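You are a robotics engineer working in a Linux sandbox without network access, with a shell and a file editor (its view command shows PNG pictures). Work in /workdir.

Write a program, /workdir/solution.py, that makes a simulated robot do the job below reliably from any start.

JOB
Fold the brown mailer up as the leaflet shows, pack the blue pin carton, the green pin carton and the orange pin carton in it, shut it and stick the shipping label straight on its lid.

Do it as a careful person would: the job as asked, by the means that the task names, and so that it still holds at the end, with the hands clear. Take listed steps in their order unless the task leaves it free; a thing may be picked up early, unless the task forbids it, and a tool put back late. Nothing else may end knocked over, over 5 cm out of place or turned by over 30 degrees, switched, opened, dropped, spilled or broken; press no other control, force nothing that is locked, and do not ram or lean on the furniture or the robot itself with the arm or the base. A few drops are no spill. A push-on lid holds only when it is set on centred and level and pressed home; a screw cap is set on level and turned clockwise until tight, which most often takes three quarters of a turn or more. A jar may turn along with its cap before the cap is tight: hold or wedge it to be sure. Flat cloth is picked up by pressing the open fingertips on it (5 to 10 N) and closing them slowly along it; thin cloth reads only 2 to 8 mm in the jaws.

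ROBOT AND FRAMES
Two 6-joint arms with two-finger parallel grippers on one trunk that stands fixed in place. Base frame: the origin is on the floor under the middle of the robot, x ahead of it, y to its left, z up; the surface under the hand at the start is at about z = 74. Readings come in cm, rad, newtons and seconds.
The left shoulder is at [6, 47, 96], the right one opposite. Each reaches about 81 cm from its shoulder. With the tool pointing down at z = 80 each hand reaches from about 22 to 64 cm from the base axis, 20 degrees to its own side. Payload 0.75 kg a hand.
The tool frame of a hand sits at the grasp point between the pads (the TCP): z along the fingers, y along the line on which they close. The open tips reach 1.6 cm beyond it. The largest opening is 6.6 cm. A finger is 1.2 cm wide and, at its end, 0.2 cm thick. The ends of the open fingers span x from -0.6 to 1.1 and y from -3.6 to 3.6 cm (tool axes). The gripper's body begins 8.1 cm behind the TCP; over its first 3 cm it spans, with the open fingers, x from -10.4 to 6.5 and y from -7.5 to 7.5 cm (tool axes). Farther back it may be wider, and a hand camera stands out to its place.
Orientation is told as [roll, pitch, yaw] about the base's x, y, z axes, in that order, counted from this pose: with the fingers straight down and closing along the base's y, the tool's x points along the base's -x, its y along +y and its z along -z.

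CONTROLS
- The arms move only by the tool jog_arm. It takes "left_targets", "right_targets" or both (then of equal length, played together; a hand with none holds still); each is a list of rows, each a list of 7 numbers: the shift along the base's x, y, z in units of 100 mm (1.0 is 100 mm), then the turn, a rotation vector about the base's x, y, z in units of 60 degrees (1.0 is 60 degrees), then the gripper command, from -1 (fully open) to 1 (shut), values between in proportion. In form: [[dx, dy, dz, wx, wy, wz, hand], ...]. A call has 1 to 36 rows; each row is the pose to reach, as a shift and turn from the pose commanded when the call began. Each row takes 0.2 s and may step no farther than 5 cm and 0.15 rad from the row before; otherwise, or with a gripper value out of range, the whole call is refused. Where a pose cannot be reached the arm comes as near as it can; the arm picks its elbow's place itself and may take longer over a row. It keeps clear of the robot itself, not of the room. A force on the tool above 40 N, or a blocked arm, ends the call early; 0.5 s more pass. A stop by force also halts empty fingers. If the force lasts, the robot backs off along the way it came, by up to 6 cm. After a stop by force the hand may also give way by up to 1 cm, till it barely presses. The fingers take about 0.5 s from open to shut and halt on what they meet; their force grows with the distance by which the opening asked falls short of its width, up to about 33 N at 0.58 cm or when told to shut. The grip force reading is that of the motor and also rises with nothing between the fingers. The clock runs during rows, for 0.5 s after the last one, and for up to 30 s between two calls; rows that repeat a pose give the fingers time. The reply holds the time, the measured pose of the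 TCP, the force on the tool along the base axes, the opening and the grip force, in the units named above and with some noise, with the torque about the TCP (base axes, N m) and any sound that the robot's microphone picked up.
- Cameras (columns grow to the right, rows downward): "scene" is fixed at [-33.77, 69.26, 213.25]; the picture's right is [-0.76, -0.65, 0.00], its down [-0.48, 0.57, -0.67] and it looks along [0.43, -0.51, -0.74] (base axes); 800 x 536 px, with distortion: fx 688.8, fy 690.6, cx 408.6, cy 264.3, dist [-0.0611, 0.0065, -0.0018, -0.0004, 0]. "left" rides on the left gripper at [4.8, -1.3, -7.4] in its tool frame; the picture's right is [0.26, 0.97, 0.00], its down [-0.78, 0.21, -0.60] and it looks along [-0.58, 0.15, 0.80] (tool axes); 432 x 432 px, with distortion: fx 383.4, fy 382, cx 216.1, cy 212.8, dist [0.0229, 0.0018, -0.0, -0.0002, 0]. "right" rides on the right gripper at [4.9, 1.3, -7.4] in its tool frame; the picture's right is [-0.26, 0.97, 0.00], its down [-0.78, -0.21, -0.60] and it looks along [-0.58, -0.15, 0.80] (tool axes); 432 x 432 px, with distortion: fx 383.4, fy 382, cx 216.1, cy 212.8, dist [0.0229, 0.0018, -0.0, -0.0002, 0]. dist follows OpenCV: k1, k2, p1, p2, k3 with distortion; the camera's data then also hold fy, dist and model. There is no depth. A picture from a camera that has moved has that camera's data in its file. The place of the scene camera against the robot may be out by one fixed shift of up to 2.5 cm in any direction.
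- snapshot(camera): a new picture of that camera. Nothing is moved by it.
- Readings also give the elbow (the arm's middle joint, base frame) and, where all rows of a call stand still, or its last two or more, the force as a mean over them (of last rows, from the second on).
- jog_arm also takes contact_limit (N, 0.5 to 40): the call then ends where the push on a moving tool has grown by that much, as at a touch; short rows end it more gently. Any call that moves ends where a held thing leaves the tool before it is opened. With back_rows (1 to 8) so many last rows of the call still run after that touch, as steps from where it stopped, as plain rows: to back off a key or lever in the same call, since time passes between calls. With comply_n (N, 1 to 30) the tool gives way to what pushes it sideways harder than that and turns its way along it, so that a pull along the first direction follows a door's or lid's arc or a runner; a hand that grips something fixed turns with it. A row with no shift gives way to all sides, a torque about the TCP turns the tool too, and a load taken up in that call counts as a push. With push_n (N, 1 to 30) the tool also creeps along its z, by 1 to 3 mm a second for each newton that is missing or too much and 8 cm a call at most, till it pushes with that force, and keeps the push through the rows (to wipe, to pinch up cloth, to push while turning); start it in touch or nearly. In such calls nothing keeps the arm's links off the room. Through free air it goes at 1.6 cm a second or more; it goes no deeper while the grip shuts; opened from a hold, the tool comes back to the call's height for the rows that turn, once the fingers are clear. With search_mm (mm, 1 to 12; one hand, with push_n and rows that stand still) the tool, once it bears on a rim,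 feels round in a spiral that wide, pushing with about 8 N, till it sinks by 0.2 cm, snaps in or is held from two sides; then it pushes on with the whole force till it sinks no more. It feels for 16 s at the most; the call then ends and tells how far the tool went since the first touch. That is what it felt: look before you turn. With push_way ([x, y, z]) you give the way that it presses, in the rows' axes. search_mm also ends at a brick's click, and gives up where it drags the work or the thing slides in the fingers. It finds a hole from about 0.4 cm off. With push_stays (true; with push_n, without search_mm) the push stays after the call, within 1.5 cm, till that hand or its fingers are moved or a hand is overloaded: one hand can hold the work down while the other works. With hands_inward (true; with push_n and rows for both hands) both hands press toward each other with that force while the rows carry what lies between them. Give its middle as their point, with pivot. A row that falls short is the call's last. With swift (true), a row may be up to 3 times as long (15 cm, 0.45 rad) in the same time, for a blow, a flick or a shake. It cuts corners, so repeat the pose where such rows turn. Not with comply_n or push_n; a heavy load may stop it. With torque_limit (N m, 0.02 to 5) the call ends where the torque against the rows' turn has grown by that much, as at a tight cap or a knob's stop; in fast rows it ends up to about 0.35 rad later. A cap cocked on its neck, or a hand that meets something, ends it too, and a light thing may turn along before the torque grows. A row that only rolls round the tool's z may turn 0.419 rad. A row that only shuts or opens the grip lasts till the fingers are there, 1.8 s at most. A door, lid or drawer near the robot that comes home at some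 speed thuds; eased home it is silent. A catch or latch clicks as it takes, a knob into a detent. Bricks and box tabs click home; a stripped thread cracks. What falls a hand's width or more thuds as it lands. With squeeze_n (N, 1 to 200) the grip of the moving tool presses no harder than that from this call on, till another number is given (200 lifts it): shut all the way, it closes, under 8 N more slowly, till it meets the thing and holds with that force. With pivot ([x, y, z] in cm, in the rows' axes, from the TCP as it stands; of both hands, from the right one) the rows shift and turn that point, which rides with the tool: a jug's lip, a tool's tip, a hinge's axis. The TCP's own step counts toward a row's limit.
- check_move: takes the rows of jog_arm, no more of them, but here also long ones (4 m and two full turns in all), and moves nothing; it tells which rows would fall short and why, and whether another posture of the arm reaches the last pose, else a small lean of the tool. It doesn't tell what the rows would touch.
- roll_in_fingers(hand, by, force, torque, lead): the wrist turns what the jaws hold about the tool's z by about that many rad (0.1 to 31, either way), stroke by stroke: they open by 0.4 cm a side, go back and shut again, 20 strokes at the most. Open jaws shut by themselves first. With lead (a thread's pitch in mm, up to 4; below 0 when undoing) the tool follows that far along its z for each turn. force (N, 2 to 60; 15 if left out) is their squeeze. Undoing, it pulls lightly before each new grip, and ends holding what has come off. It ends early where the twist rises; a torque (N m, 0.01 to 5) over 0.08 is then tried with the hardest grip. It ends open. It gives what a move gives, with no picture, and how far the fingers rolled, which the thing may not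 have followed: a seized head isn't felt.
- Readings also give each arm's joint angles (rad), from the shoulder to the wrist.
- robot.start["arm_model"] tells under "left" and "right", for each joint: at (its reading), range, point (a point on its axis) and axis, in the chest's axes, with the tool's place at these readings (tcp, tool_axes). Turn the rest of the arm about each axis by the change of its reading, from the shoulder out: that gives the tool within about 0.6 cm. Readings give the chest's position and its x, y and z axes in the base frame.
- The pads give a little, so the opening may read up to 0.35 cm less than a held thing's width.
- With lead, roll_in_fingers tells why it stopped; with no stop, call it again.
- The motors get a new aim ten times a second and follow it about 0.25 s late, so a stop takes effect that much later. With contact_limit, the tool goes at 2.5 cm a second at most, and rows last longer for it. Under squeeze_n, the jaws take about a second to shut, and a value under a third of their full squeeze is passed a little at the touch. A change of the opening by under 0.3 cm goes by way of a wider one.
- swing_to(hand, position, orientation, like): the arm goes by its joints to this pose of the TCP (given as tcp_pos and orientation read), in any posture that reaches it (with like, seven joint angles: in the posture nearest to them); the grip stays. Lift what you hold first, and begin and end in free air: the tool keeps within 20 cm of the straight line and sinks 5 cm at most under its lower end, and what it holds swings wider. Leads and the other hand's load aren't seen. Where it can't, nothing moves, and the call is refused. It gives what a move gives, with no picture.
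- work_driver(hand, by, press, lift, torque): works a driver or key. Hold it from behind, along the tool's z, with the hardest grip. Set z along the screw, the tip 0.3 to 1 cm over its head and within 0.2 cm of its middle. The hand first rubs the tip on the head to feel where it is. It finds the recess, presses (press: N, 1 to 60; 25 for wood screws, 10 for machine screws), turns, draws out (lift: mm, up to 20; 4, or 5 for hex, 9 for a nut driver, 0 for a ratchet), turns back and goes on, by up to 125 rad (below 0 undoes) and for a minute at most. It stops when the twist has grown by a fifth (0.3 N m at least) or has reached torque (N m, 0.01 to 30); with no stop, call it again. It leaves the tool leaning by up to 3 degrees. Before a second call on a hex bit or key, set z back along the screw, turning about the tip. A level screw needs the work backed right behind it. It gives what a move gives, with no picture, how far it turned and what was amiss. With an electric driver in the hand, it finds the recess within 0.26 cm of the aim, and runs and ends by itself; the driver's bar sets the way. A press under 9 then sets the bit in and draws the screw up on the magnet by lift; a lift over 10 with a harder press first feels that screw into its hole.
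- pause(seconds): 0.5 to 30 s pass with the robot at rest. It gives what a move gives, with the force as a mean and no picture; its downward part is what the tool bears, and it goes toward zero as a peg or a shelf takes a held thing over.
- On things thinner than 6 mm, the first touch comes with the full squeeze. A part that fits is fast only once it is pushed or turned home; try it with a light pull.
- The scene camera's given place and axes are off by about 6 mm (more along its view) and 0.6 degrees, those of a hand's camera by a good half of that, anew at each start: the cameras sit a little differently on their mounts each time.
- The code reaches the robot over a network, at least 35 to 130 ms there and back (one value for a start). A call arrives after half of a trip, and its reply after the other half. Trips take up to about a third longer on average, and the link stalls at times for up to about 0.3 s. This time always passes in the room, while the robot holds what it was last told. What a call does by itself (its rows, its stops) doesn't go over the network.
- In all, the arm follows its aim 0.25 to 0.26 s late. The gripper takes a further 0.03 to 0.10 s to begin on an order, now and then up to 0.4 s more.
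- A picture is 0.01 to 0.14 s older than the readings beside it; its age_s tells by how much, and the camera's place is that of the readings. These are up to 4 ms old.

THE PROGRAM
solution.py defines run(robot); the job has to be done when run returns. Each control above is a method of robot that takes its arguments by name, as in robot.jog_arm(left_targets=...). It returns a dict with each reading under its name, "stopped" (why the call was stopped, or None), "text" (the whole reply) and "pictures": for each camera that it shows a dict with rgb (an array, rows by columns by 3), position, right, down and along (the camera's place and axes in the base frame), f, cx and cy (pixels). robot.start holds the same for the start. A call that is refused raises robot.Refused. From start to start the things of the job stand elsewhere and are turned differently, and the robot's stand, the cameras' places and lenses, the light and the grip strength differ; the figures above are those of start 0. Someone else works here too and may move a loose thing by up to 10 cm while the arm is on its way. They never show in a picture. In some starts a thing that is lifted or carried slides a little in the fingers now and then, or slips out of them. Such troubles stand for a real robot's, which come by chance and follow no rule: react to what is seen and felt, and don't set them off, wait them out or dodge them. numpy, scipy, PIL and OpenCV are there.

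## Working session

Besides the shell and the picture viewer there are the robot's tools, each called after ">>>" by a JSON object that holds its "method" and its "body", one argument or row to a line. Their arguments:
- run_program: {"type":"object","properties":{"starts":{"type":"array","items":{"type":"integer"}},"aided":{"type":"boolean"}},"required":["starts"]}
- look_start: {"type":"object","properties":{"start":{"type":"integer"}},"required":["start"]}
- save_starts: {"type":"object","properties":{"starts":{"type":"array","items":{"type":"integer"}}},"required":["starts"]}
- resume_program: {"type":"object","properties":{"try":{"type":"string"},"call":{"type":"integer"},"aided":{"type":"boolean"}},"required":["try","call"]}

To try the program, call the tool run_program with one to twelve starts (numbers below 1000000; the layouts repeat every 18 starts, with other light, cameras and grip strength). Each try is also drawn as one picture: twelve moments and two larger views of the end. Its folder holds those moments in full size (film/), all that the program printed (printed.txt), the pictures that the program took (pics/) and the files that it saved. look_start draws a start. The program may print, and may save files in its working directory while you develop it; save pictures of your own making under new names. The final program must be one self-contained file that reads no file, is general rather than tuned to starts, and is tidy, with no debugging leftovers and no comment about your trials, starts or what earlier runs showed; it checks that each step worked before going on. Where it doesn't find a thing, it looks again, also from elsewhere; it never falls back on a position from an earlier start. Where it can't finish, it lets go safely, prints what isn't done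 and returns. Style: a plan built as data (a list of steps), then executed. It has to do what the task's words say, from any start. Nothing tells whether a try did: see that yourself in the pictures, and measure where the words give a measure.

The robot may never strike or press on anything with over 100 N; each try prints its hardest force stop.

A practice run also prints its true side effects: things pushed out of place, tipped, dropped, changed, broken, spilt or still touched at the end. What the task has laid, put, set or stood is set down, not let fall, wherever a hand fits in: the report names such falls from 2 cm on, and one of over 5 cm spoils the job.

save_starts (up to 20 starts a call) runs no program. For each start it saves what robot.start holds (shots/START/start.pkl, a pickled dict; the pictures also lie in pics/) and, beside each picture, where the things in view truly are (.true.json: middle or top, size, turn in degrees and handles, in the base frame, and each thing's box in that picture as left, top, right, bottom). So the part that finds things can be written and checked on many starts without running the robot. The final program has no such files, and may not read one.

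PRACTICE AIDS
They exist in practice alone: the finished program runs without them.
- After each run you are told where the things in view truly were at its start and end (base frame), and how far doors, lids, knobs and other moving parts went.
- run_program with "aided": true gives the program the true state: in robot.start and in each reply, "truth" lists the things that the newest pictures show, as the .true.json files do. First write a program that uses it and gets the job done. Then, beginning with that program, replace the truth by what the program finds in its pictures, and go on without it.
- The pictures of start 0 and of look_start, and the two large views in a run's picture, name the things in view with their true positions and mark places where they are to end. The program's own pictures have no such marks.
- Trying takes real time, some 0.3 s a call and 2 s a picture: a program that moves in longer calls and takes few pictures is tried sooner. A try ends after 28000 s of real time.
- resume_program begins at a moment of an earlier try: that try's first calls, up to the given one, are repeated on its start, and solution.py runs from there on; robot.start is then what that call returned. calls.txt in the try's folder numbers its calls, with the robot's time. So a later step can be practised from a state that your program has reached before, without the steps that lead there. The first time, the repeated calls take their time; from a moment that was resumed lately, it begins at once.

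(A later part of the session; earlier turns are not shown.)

>>> {"method": "run_program", "body": {
  "starts": [60,61,62,63]
}}

```text
start 60: the program ran to its end; ended at 663 s after 372 calls; force stops 0; side effects: none; picture: runs/098_start60/film.png
truly, at the start (base frame, cm): brown mailer middle [34.8, -8.6, 74.1], turned -70.0 degrees; blue pin carton middle [42.3, 25.1, 74.8], turned -2.0 degrees; brown mailer inside top [35.2, -8.4, 74.3], turned -70.0 degrees; green pin carton middle [42.3, 31.6, 74.8], turned 8.0 degrees; orange pin carton middle [46.3, 43.7, 74.8], turned -103.0 degrees; shipping label middle [49.2, -41.2, 81.5], turned -60.0 degrees; brown mailer back wall middle [43.6, -5.5, 74.1], turned to -0.0 degrees (shut 90.0, open 0.0); brown mailer front wall middle [26.1, -11.7, 74.1], turned to -0.0 degrees (shut 90.0, open 0.0); brown mailer left outer wall middle [30.0, 5.1, 74.1], turned to -0.0 degrees (shut 90.0, open 0.0); brown mailer left back ear middle [39.1, 6.8, 74.1], turned to 0.0 degrees (shut 90.0, open 0.0); brown mailer right outer wall middle [39.7, -22.2, 74.1], turned to -0.0 degrees (shut 90.0, open 0.0); brown mailer left front ear middle [21.8, 0.6, 74.1], turned to -0.0 degrees (shut 90.0, open 0.0); brown mailer right back ear middle [47.8, -17.8, 74.1], turned to 0.0 degrees (shut 90.0, open 0.0); brown mailer right front ear middle [30.6, -23.9, 74.1], turned to -0.0 degrees (shut 90.0, open 0.0); brown mailer left inner wall middle [27.3, 12.5, 74.1], turned to 0.0 degrees (shut 90.0, open 0.0); brown mailer left wall top middle [28.6, 8.8, 74.1], turned to 0.0 degrees (shut 90.0, open 0.0)
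truly, at the end (base frame, cm): shipping label middle [38.8, 2.8, 81.4], turned -89.0 degrees; brown mailer left wall top middle [38.9, 13.2, 81.5], turned to 79.2 degrees (shut 90.0, open 0.0); brown mailer left front ear middle [35.3, 13.2, 77.9], turned to 89.7 degrees (shut 90.0, open 0.0); brown mailer left outer wall middle [38.9, 13.5, 77.8], turned to 89.7 degrees (shut 90.0, open 0.0); brown mailer right wall top middle [38.5, -7.8, 81.5], turned to 79.2 degrees (shut 90.0, open 0.0); brown mailer left inner wall middle [38.9, 12.8, 78.0], turned to 100.2 degrees (shut 90.0, open 0.0); brown mailer left lid wing middle [39.1, 12.1, 78.5], turned to 95.8 degrees (shut 90.0, open 0.0); brown mailer right front ear middle [34.9, -7.8, 77.9], turned to 89.7 degrees (shut 90.0, open 0.0); brown mailer right outer wall middle [38.5, -8.2, 77.8], turned to 89.7 degrees (shut 90.0, open 0.0); brown mailer right inner wall middle [38.5, -7.5, 78.0], turned to 100.1 degrees (shut 90.0, open 0.0); brown mailer lid middle [38.7, 2.7, 81.2], turned to 91.7 degrees (shut 90.0, open 0.0); brown mailer front wall middle [32.6, 2.8, 77.7], turned to 82.8 degrees (shut 90.0, open 0.0); brown mailer tuck flap middle [33.3, 2.8, 77.7], turned to 87.8 degrees (shut 90.0, open 0.0); label feeder middle [51.4, -39.9, 77.7], turned -60.0 degrees; brown mailer back wall middle [44.3, 2.6, 77.8], turned to 90.7 degrees (shut 90.0, open 0.0)
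truly, parts that move: brown mailer back wall turns from 90 (shut) to 0 (open) degrees: -0 at the start, -0 to 155.8 on the way, 90.7 at the end; brown mailer front wall turns from 90 (shut) to 0 (open) degrees: -0 at the start, -0.4 to 101.9 on the way, 82.8 at the end; brown mailer left outer wall turns from 90 (shut) to 0 (open) degrees: -0 at the start, -1.5 to 90.4 on the way, 89.7 at the end; brown mailer left back ear turns from 90 (shut) to 0 (open) degrees: 0 at the start, -54 to 164.6 on the way, 89.5 at the end; brown mailer right outer wall turns from 90 (shut) to 0 (open) degrees: -0 at the start, -1.6 to 90.5 on the way, 89.7 at the end; brown mailer left front ear turns from 90 (shut) to 0 (open) degrees: -0 at the start, -0 to 154.3 on the way, 89.7 at the end; brown mailer right back ear turns from 90 (shut) to 0 (open) degrees: 0 at the start, -54 to 156.7 on the way, 89.5 at the end; brown mailer right front ear turns from 90 (shut) to 0 (open) degrees: -0 at the start, -0 to 156.2 on the way, 89.7 at the end
The mailer is folded, packed, shut and labelled.

start 61: the program ran to its end; ended at 653 s after 360 calls; force stops 0; side effects: none; picture: runs/098_start61/film.png
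truly, at the start (base frame, cm): brown mailer middle [34.5, -1.0, 74.1], turned -88.0 degrees; blue pin carton middle [51.0, 28.6, 74.8], turned -180.0 degrees; brown mailer inside top [34.9, -1.0, 74.3], turned -88.0 degrees; green pin carton middle [52.8, 21.8, 74.8], turned -9.0 degrees; orange pin carton middle [55.2, 35.8, 74.8], turned -17.0 degrees; shipping label middle [43.1, -52.7, 81.5], turned -108.0 degrees; brown mailer right outer wall middle [35.1, -15.5, 74.1], turned to -0.0 degrees (shut 90.0, open 0.0); brown mailer front wall middle [25.2, -1.4, 74.1], turned to -0.0 degrees (shut 90.0, open 0.0); brown mailer right front ear middle [25.8, -14.4, 74.1], turned to -0.0 degrees (shut 90.0, open 0.0); brown mailer back wall middle [43.8, -0.7, 74.1], turned to -0.0 degrees (shut 90.0, open 0.0); brown mailer right back ear middle [44.2, -13.7, 74.1], turned to 0.0 degrees (shut 90.0, open 0.0); brown mailer right wall top middle [35.2, -19.5, 74.1], turned to 0.0 degrees (shut 90.0, open 0.0); brown mailer left inner wall middle [33.7, 21.4, 74.1], turned to 0.0 degrees (shut 90.0, open 0.0); brown mailer left wall top middle [33.8, 17.5, 74.1], turned to 0.0 degrees (shut 90.0, open 0.0); brown mailer right inner wall middle [35.4, -23.4, 74.1], turned to 0.0 degrees (shut 90.0, open 0.0); brown mailer left outer wall middle [34.0, 13.5, 74.1], turned to -0.0 degrees (shut 90.0, open 0.0)
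truly, at the end (base frame, cm): shipping label middle [38.3, 1.9, 81.4], turned -88.0 degrees; brown mailer left wall top middle [37.9, 12.7, 81.5], turned to 80.9 degrees (shut 90.0, open 0.0); brown mailer left front ear middle [34.4, 12.7, 77.9], turned to 89.5 degrees (shut 90.0, open 0.0); brown mailer left outer wall middle [37.9, 13.0, 77.8], turned to 89.7 degrees (shut 90.0, open 0.0); brown mailer left inner wall middle [37.9, 12.3, 78.0], turned to 98.5 degrees (shut 90.0, open 0.0); brown mailer left lid wing middle [38.2, 11.5, 78.5], turned to 97.6 degrees (shut 90.0, open 0.0); brown mailer right wall top middle [37.9, -8.4, 81.5], turned to 80.8 degrees (shut 90.0, open 0.0); brown mailer right front ear middle [34.3, -8.3, 77.9], turned to 89.5 degrees (shut 90.0, open 0.0); brown mailer right outer wall middle [37.9, -8.7, 77.8], turned to 89.7 degrees (shut 90.0, open 0.0); brown mailer right inner wall middle [37.9, -8.0, 78.0], turned to 98.6 degrees (shut 90.0, open 0.0); brown mailer lid middle [38.0, 2.2, 81.2], turned to 92.1 degrees (shut 90.0, open 0.0); brown mailer front wall middle [31.8, 2.2, 77.7], turned to 83.0 degrees (shut 90.0, open 0.0); brown mailer tuck flap middle [32.6, 2.2, 77.7], turned to 87.3 degrees (shut 90.0, open 0.0); brown mailer back wall middle [43.5, 2.1, 77.8], turned to 90.3 degrees (shut 90.0, open 0.0); label feeder middle [45.6, -53.5, 77.7], turned -108.0 degrees
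truly, parts that move: brown mailer right outer wall turns from 90 (shut) to 0 (open) degrees: -0 at the start, -3.5 to 90.4 on the way, 89.7 at the end; brown mailer front wall turns from 90 (shut) to 0 (open) degrees: -0 at the start, -0.8 to 102.2 on the way, 83 at the end; brown mailer right front ear turns from 90 (shut) to 0 (open) degrees: -0 at the start, -0 to 156.5 on the way, 89.5 at the end; brown mailer back wall turns from 90 (shut) to 0 (open) degrees: -0 at the start, -0 to 157 on the way, 90.3 at the end; brown mailer right back ear turns from 90 (shut) to 0 (open) degrees: 0 at the start, -57.8 to 155.9 on the way, 89.5 at the end; brown mailer right wall top turns from 90 (shut) to 0 (open) degrees: 0 at the start, -3.5 to 89.3 on the way, 80.8 at the end; brown mailer left inner wall turns from 90 (shut) to 0 (open) degrees: 0 at the start, 0 to 134.3 on the way, 98.5 at the end; brown mailer left wall top turns from 90 (shut) to 0 (open) degrees: 0 at the start, -3.7 to 91.3 on the way, 80.9 at the end
make room: the carton is not in the hand
The mailer is folded, packed, shut and labelled.

start 62: the program ran to its end; ended at 631 s after 354 calls; force stops 0; side effects: none; picture: runs/098_start62/film.png
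truly, at the start (base frame, cm): brown mailer middle [29.0, 0.3, 74.1], turned -60.0 degrees; blue pin carton middle [39.1, 30.6, 74.8], turned -14.0 degrees; brown mailer inside top [29.3, 0.5, 74.3], turned -60.0 degrees; green pin carton middle [41.3, 38.2, 74.8], turned 0.0 degrees; orange pin carton middle [25.7, 46.5, 74.8], turned 13.0 degrees; shipping label middle [34.5, -42.2, 81.5], turned -65.0 degrees; brown mailer right outer wall middle [36.3, -12.2, 74.1], turned to -0.0 degrees (shut 90.0, open 0.0); brown mailer right back ear middle [43.4, -6.3, 74.1], turned to 0.0 degrees (shut 90.0, open 0.0); brown mailer back wall middle [37.0, 5.0, 74.1], turned to -0.0 degrees (shut 90.0, open 0.0); brown mailer right wall top middle [38.3, -15.7, 74.1], turned to 0.0 degrees (shut 90.0, open 0.0); brown mailer right front ear middle [27.6, -15.5, 74.1], turned to -0.0 degrees (shut 90.0, open 0.0); brown mailer front wall middle [21.0, -4.3, 74.1], turned to -0.0 degrees (shut 90.0, open 0.0); brown mailer right inner wall middle [40.2, -19.1, 74.1], turned to 0.0 degrees (shut 90.0, open 0.0); brown mailer right lid wing middle [51.1, -1.2, 74.1], turned to 0.0 degrees (shut 90.0, open 0.0); brown mailer lid middle [44.9, 9.6, 74.1], turned to -0.0 degrees (shut 90.0, open 0.0); brown mailer left lid wing middle [38.6, 20.3, 74.1], turned to 0.0 degrees (shut 90.0, open 0.0)
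truly, at the end (base frame, cm): brown mailer middle [39.1, 2.2, 74.1], turned -91.0 degrees; shipping label middle [39.2, 2.0, 81.4], turned -88.0 degrees; brown mailer left wall top middle [39.3, 12.8, 81.5], turned to 80.8 degrees (shut 90.0, open 0.0); brown mailer left front ear middle [35.7, 12.8, 77.9], turned to 89.6 degrees (shut 90.0, open 0.0); brown mailer left outer wall middle [39.3, 13.1, 77.8], turned to 89.7 degrees (shut 90.0, open 0.0); brown mailer right wall top middle [38.9, -8.3, 81.5], turned to 80.3 degrees (shut 90.0, open 0.0); brown mailer left inner wall middle [39.3, 12.4, 78.0], turned to 98.6 degrees (shut 90.0, open 0.0); brown mailer left lid wing middle [39.5, 11.6, 78.5], turned to 97.6 degrees (shut 90.0, open 0.0); label feeder middle [36.9, -41.0, 77.7], turned -65.0 degrees; brown mailer right front ear middle [35.3, -8.2, 77.9], turned to 89.5 degrees (shut 90.0, open 0.0); brown mailer right outer wall middle [38.9, -8.6, 77.8], turned to 89.7 degrees (shut 90.0, open 0.0); brown mailer right inner wall middle [38.9, -7.9, 78.0], turned to 99.1 degrees (shut 90.0, open 0.0); brown mailer right lid wing middle [39.1, -7.2, 78.5], turned to 96.3 degrees (shut 90.0, open 0.0); brown mailer lid middle [39.2, 2.2, 81.2], turned to 91.6 degrees (shut 90.0, open 0.0); brown mailer front wall middle [33.0, 2.4, 77.7], turned to 83.0 degrees (shut 90.0, open 0.0); brown mailer tuck flap middle [33.7, 2.4, 77.7], turned to 87.9 degrees (shut 90.0, open 0.0)
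truly, parts that move: brown mailer right outer wall turns from 90 (shut) to 0 (open) degrees: -0 at the start, -1.2 to 90.4 on the way, 89.7 at the end; brown mailer right back ear turns from 90 (shut) to 0 (open) degrees: 0 at the start, -62.2 to 157.5 on the way, 89.5 at the end; brown mailer back wall turns from 90 (shut) to 0 (open) degrees: -0 at the start, -0 to 158.2 on the way, 90.9 at the end; brown mailer right wall top turns from 90 (shut) to 0 (open) degrees: 0 at the start, -3.6 to 88.2 on the way, 80.3 at the end; brown mailer right front ear turns from 90 (shut) to 0 (open) degrees: -0 at the start, -0 to 156 on the way, 89.5 at the end; brown mailer front wall turns from 90 (shut) to 0 (open) degrees: -0 at the start, -0.3 to 101.9 on the way, 83 at the end; brown mailer right inner wall turns from 90 (shut) to 0 (open) degrees: 0 at the start, 0 to 138.1 on the way, 99.1 at the end; brown mailer right lid wing turns from 90 (shut) to 0 (open) degrees: 0 at the start, -1.4 to 172 on the way, 96.3 at the end
The mailer is folded, packed, shut and labelled.

start 63: the program ran to its end; ended at 618 s after 346 calls; force stops 0; side effects: none; picture: runs/098_start63/film.png
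truly, at the start (base frame, cm): brown mailer middle [32.5, -5.7, 74.1], turned -102.0 degrees; blue pin carton middle [50.7, 23.2, 74.8], turned -35.0 degrees; brown mailer inside top [32.9, -5.8, 74.3], turned -102.0 degrees; green pin carton middle [41.7, 33.3, 74.8], turned 6.0 degrees; orange pin carton middle [31.9, 47.3, 74.8], turned 117.0 degrees; shipping label middle [37.0, -44.2, 81.5], turned -124.0 degrees; brown mailer back wall middle [41.6, -7.6, 74.1], turned to -0.0 degrees (shut 90.0, open 0.0); brown mailer right outer wall middle [29.5, -19.9, 74.1], turned to -0.0 degrees (shut 90.0, open 0.0); brown mailer right back ear middle [38.7, -20.3, 74.1], turned to 0.0 degrees (shut 90.0, open 0.0); brown mailer front wall middle [23.4, -3.8, 74.1], turned to -0.0 degrees (shut 90.0, open 0.0); brown mailer right front ear middle [20.8, -16.5, 74.1], turned to -0.0 degrees (shut 90.0, open 0.0); brown mailer right wall top middle [28.6, -23.8, 74.1], turned to 0.0 degrees (shut 90.0, open 0.0); brown mailer lid middle [50.5, -9.5, 74.1], turned to -0.0 degrees (shut 90.0, open 0.0); brown mailer right inner wall middle [27.8, -27.6, 74.1], turned to 0.0 degrees (shut 90.0, open 0.0); brown mailer right lid wing middle [47.9, -21.7, 74.1], turned to 0.0 degrees (shut 90.0, open 0.0); brown mailer left inner wall middle [37.1, 16.2, 74.1], turned to 0.0 degrees (shut 90.0, open 0.0)
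truly, at the end (base frame, cm): shipping label middle [38.6, 1.4, 81.4], turned -93.0 degrees; brown mailer left wall top middle [38.8, 12.2, 81.5], turned to 81.2 degrees (shut 90.0, open 0.0); brown mailer left front ear middle [35.3, 12.4, 77.9], turned to 89.5 degrees (shut 90.0, open 0.0); brown mailer right wall top middle [37.7, -8.8, 81.5], turned to 81.2 degrees (shut 90.0, open 0.0); brown mailer left outer wall middle [38.8, 12.6, 77.8], turned to 89.7 degrees (shut 90.0, open 0.0); brown mailer left inner wall middle [38.8, 11.9, 78.0], turned to 98.1 degrees (shut 90.0, open 0.0); brown mailer left lid wing middle [39.0, 11.1, 78.5], turned to 95.8 degrees (shut 90.0, open 0.0); brown mailer right front ear middle [34.1, -8.6, 77.9], turned to 89.6 degrees (shut 90.0, open 0.0); brown mailer right outer wall middle [37.7, -9.1, 77.8], turned to 89.7 degrees (shut 90.0, open 0.0); brown mailer right inner wall middle [37.7, -8.4, 78.0], turned to 98.1 degrees (shut 90.0, open 0.0); brown mailer lid middle [38.3, 1.7, 81.2], turned to 91.6 degrees (shut 90.0, open 0.0); label feeder middle [39.2, -45.6, 77.7], turned -125.0 degrees; brown mailer front wall middle [32.2, 2.1, 77.7], turned to 83.0 degrees (shut 90.0, open 0.0); brown mailer tuck flap middle [32.9, 2.0, 77.7], turned to 87.9 degrees (shut 90.0, open 0.0); brown mailer back wall middle [43.8, 1.4, 77.8], turned to 90.8 degrees (shut 90.0, open 0.0)
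truly, parts that move: brown mailer back wall turns from 90 (shut) to 0 (open) degrees: -0 at the start, -0 to 158.7 on the way, 90.8 at the end; brown mailer right outer wall turns from 90 (shut) to 0 (open) degrees: -0 at the start, -2.5 to 90.4 on the way, 89.7 at the end; brown mailer right back ear turns from 90 (shut) to 0 (open) degrees: 0 at the start, -63.5 to 158.8 on the way, 89.5 at the end; brown mailer front wall turns from 90 (shut) to 0 (open) degrees: -0 at the start, -0 to 101.9 on the way, 83 at the end; brown mailer right front ear turns from 90 (shut) to 0 (open) degrees: -0 at the start, -0 to 157.5 on the way, 89.6 at the end; brown mailer right wall top turns from 90 (shut) to 0 (open) degrees: 0 at the start, -3.6 to 90 on the way, 81.2 at the end; brown mailer lid turns from 90 (shut) to 0 (open) degrees: -0 at the start, -10.4 to 91.6 on the way, 91.6 at the end; brown mailer right inner wall turns from 90 (shut) to 0 (open) degrees: 0 at the start, 0 to 135.3 on the way, 98.1 at the end
The mailer is folded, packed, shut and labelled.
```

View /workdir/runs/098_start61/film.png

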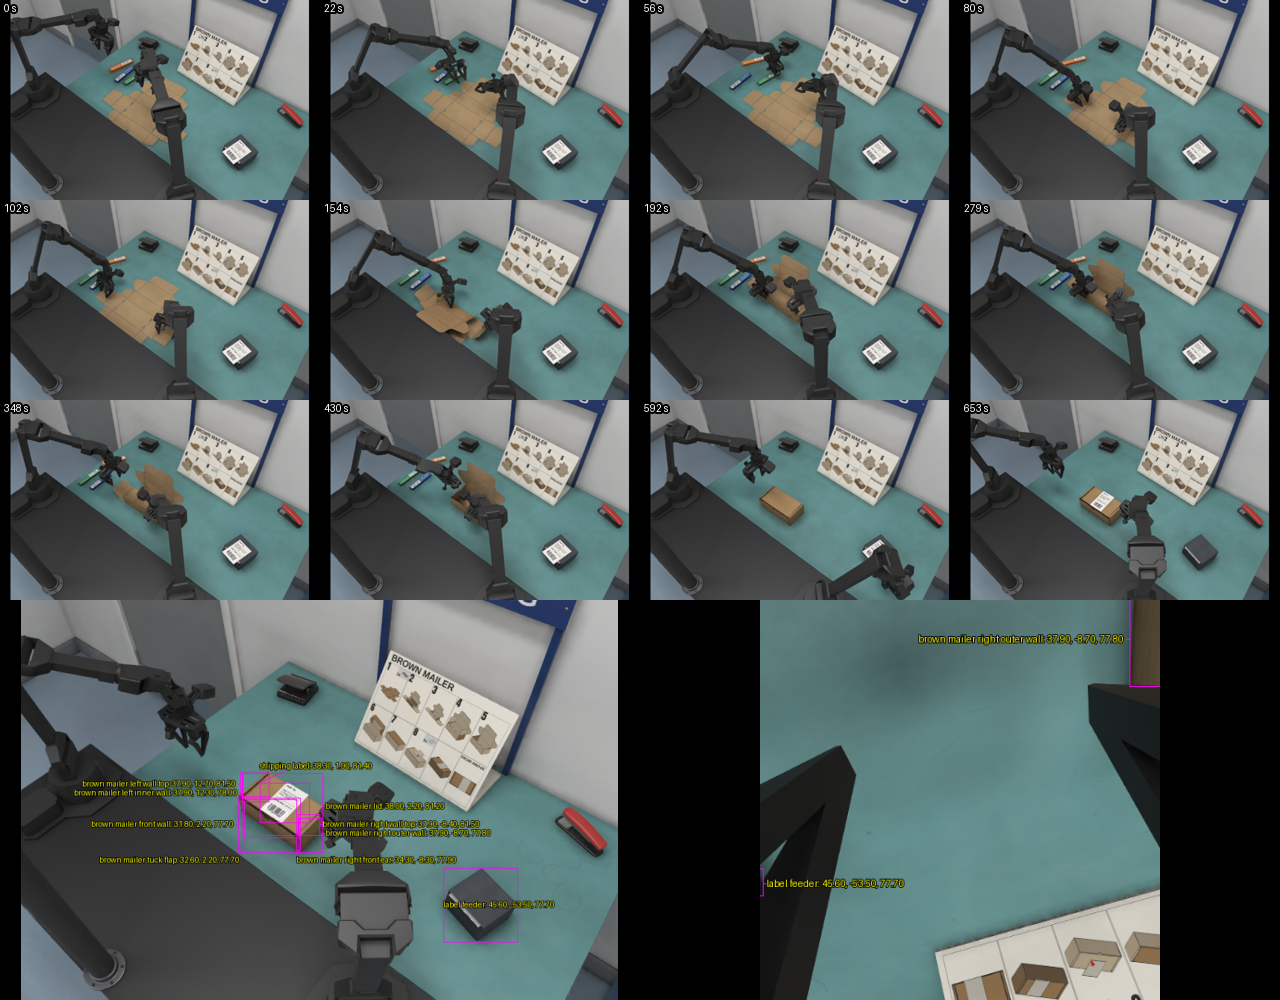

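```bash
cd /workdir; ls runs/098_start61 runs/098_start61/film; ls runs/098_start61/pics | wc -l; ls runs/098_start61/pics | grep scene.png | tail -30 | tr '\n' ' '
```

```text
runs/098_start61:
calls.txt
film
film.png
pics
printed.txt
solution.py

runs/098_start61/film:
00_0s.png
01_22s.png
02_56s.png
03_80s.png
04_102s.png
05_154s.png
06_192s.png
07_279s.png
08_348s.png
09_430s.png
10_592s.png
11_653s.png
152
000_scene.png 
```

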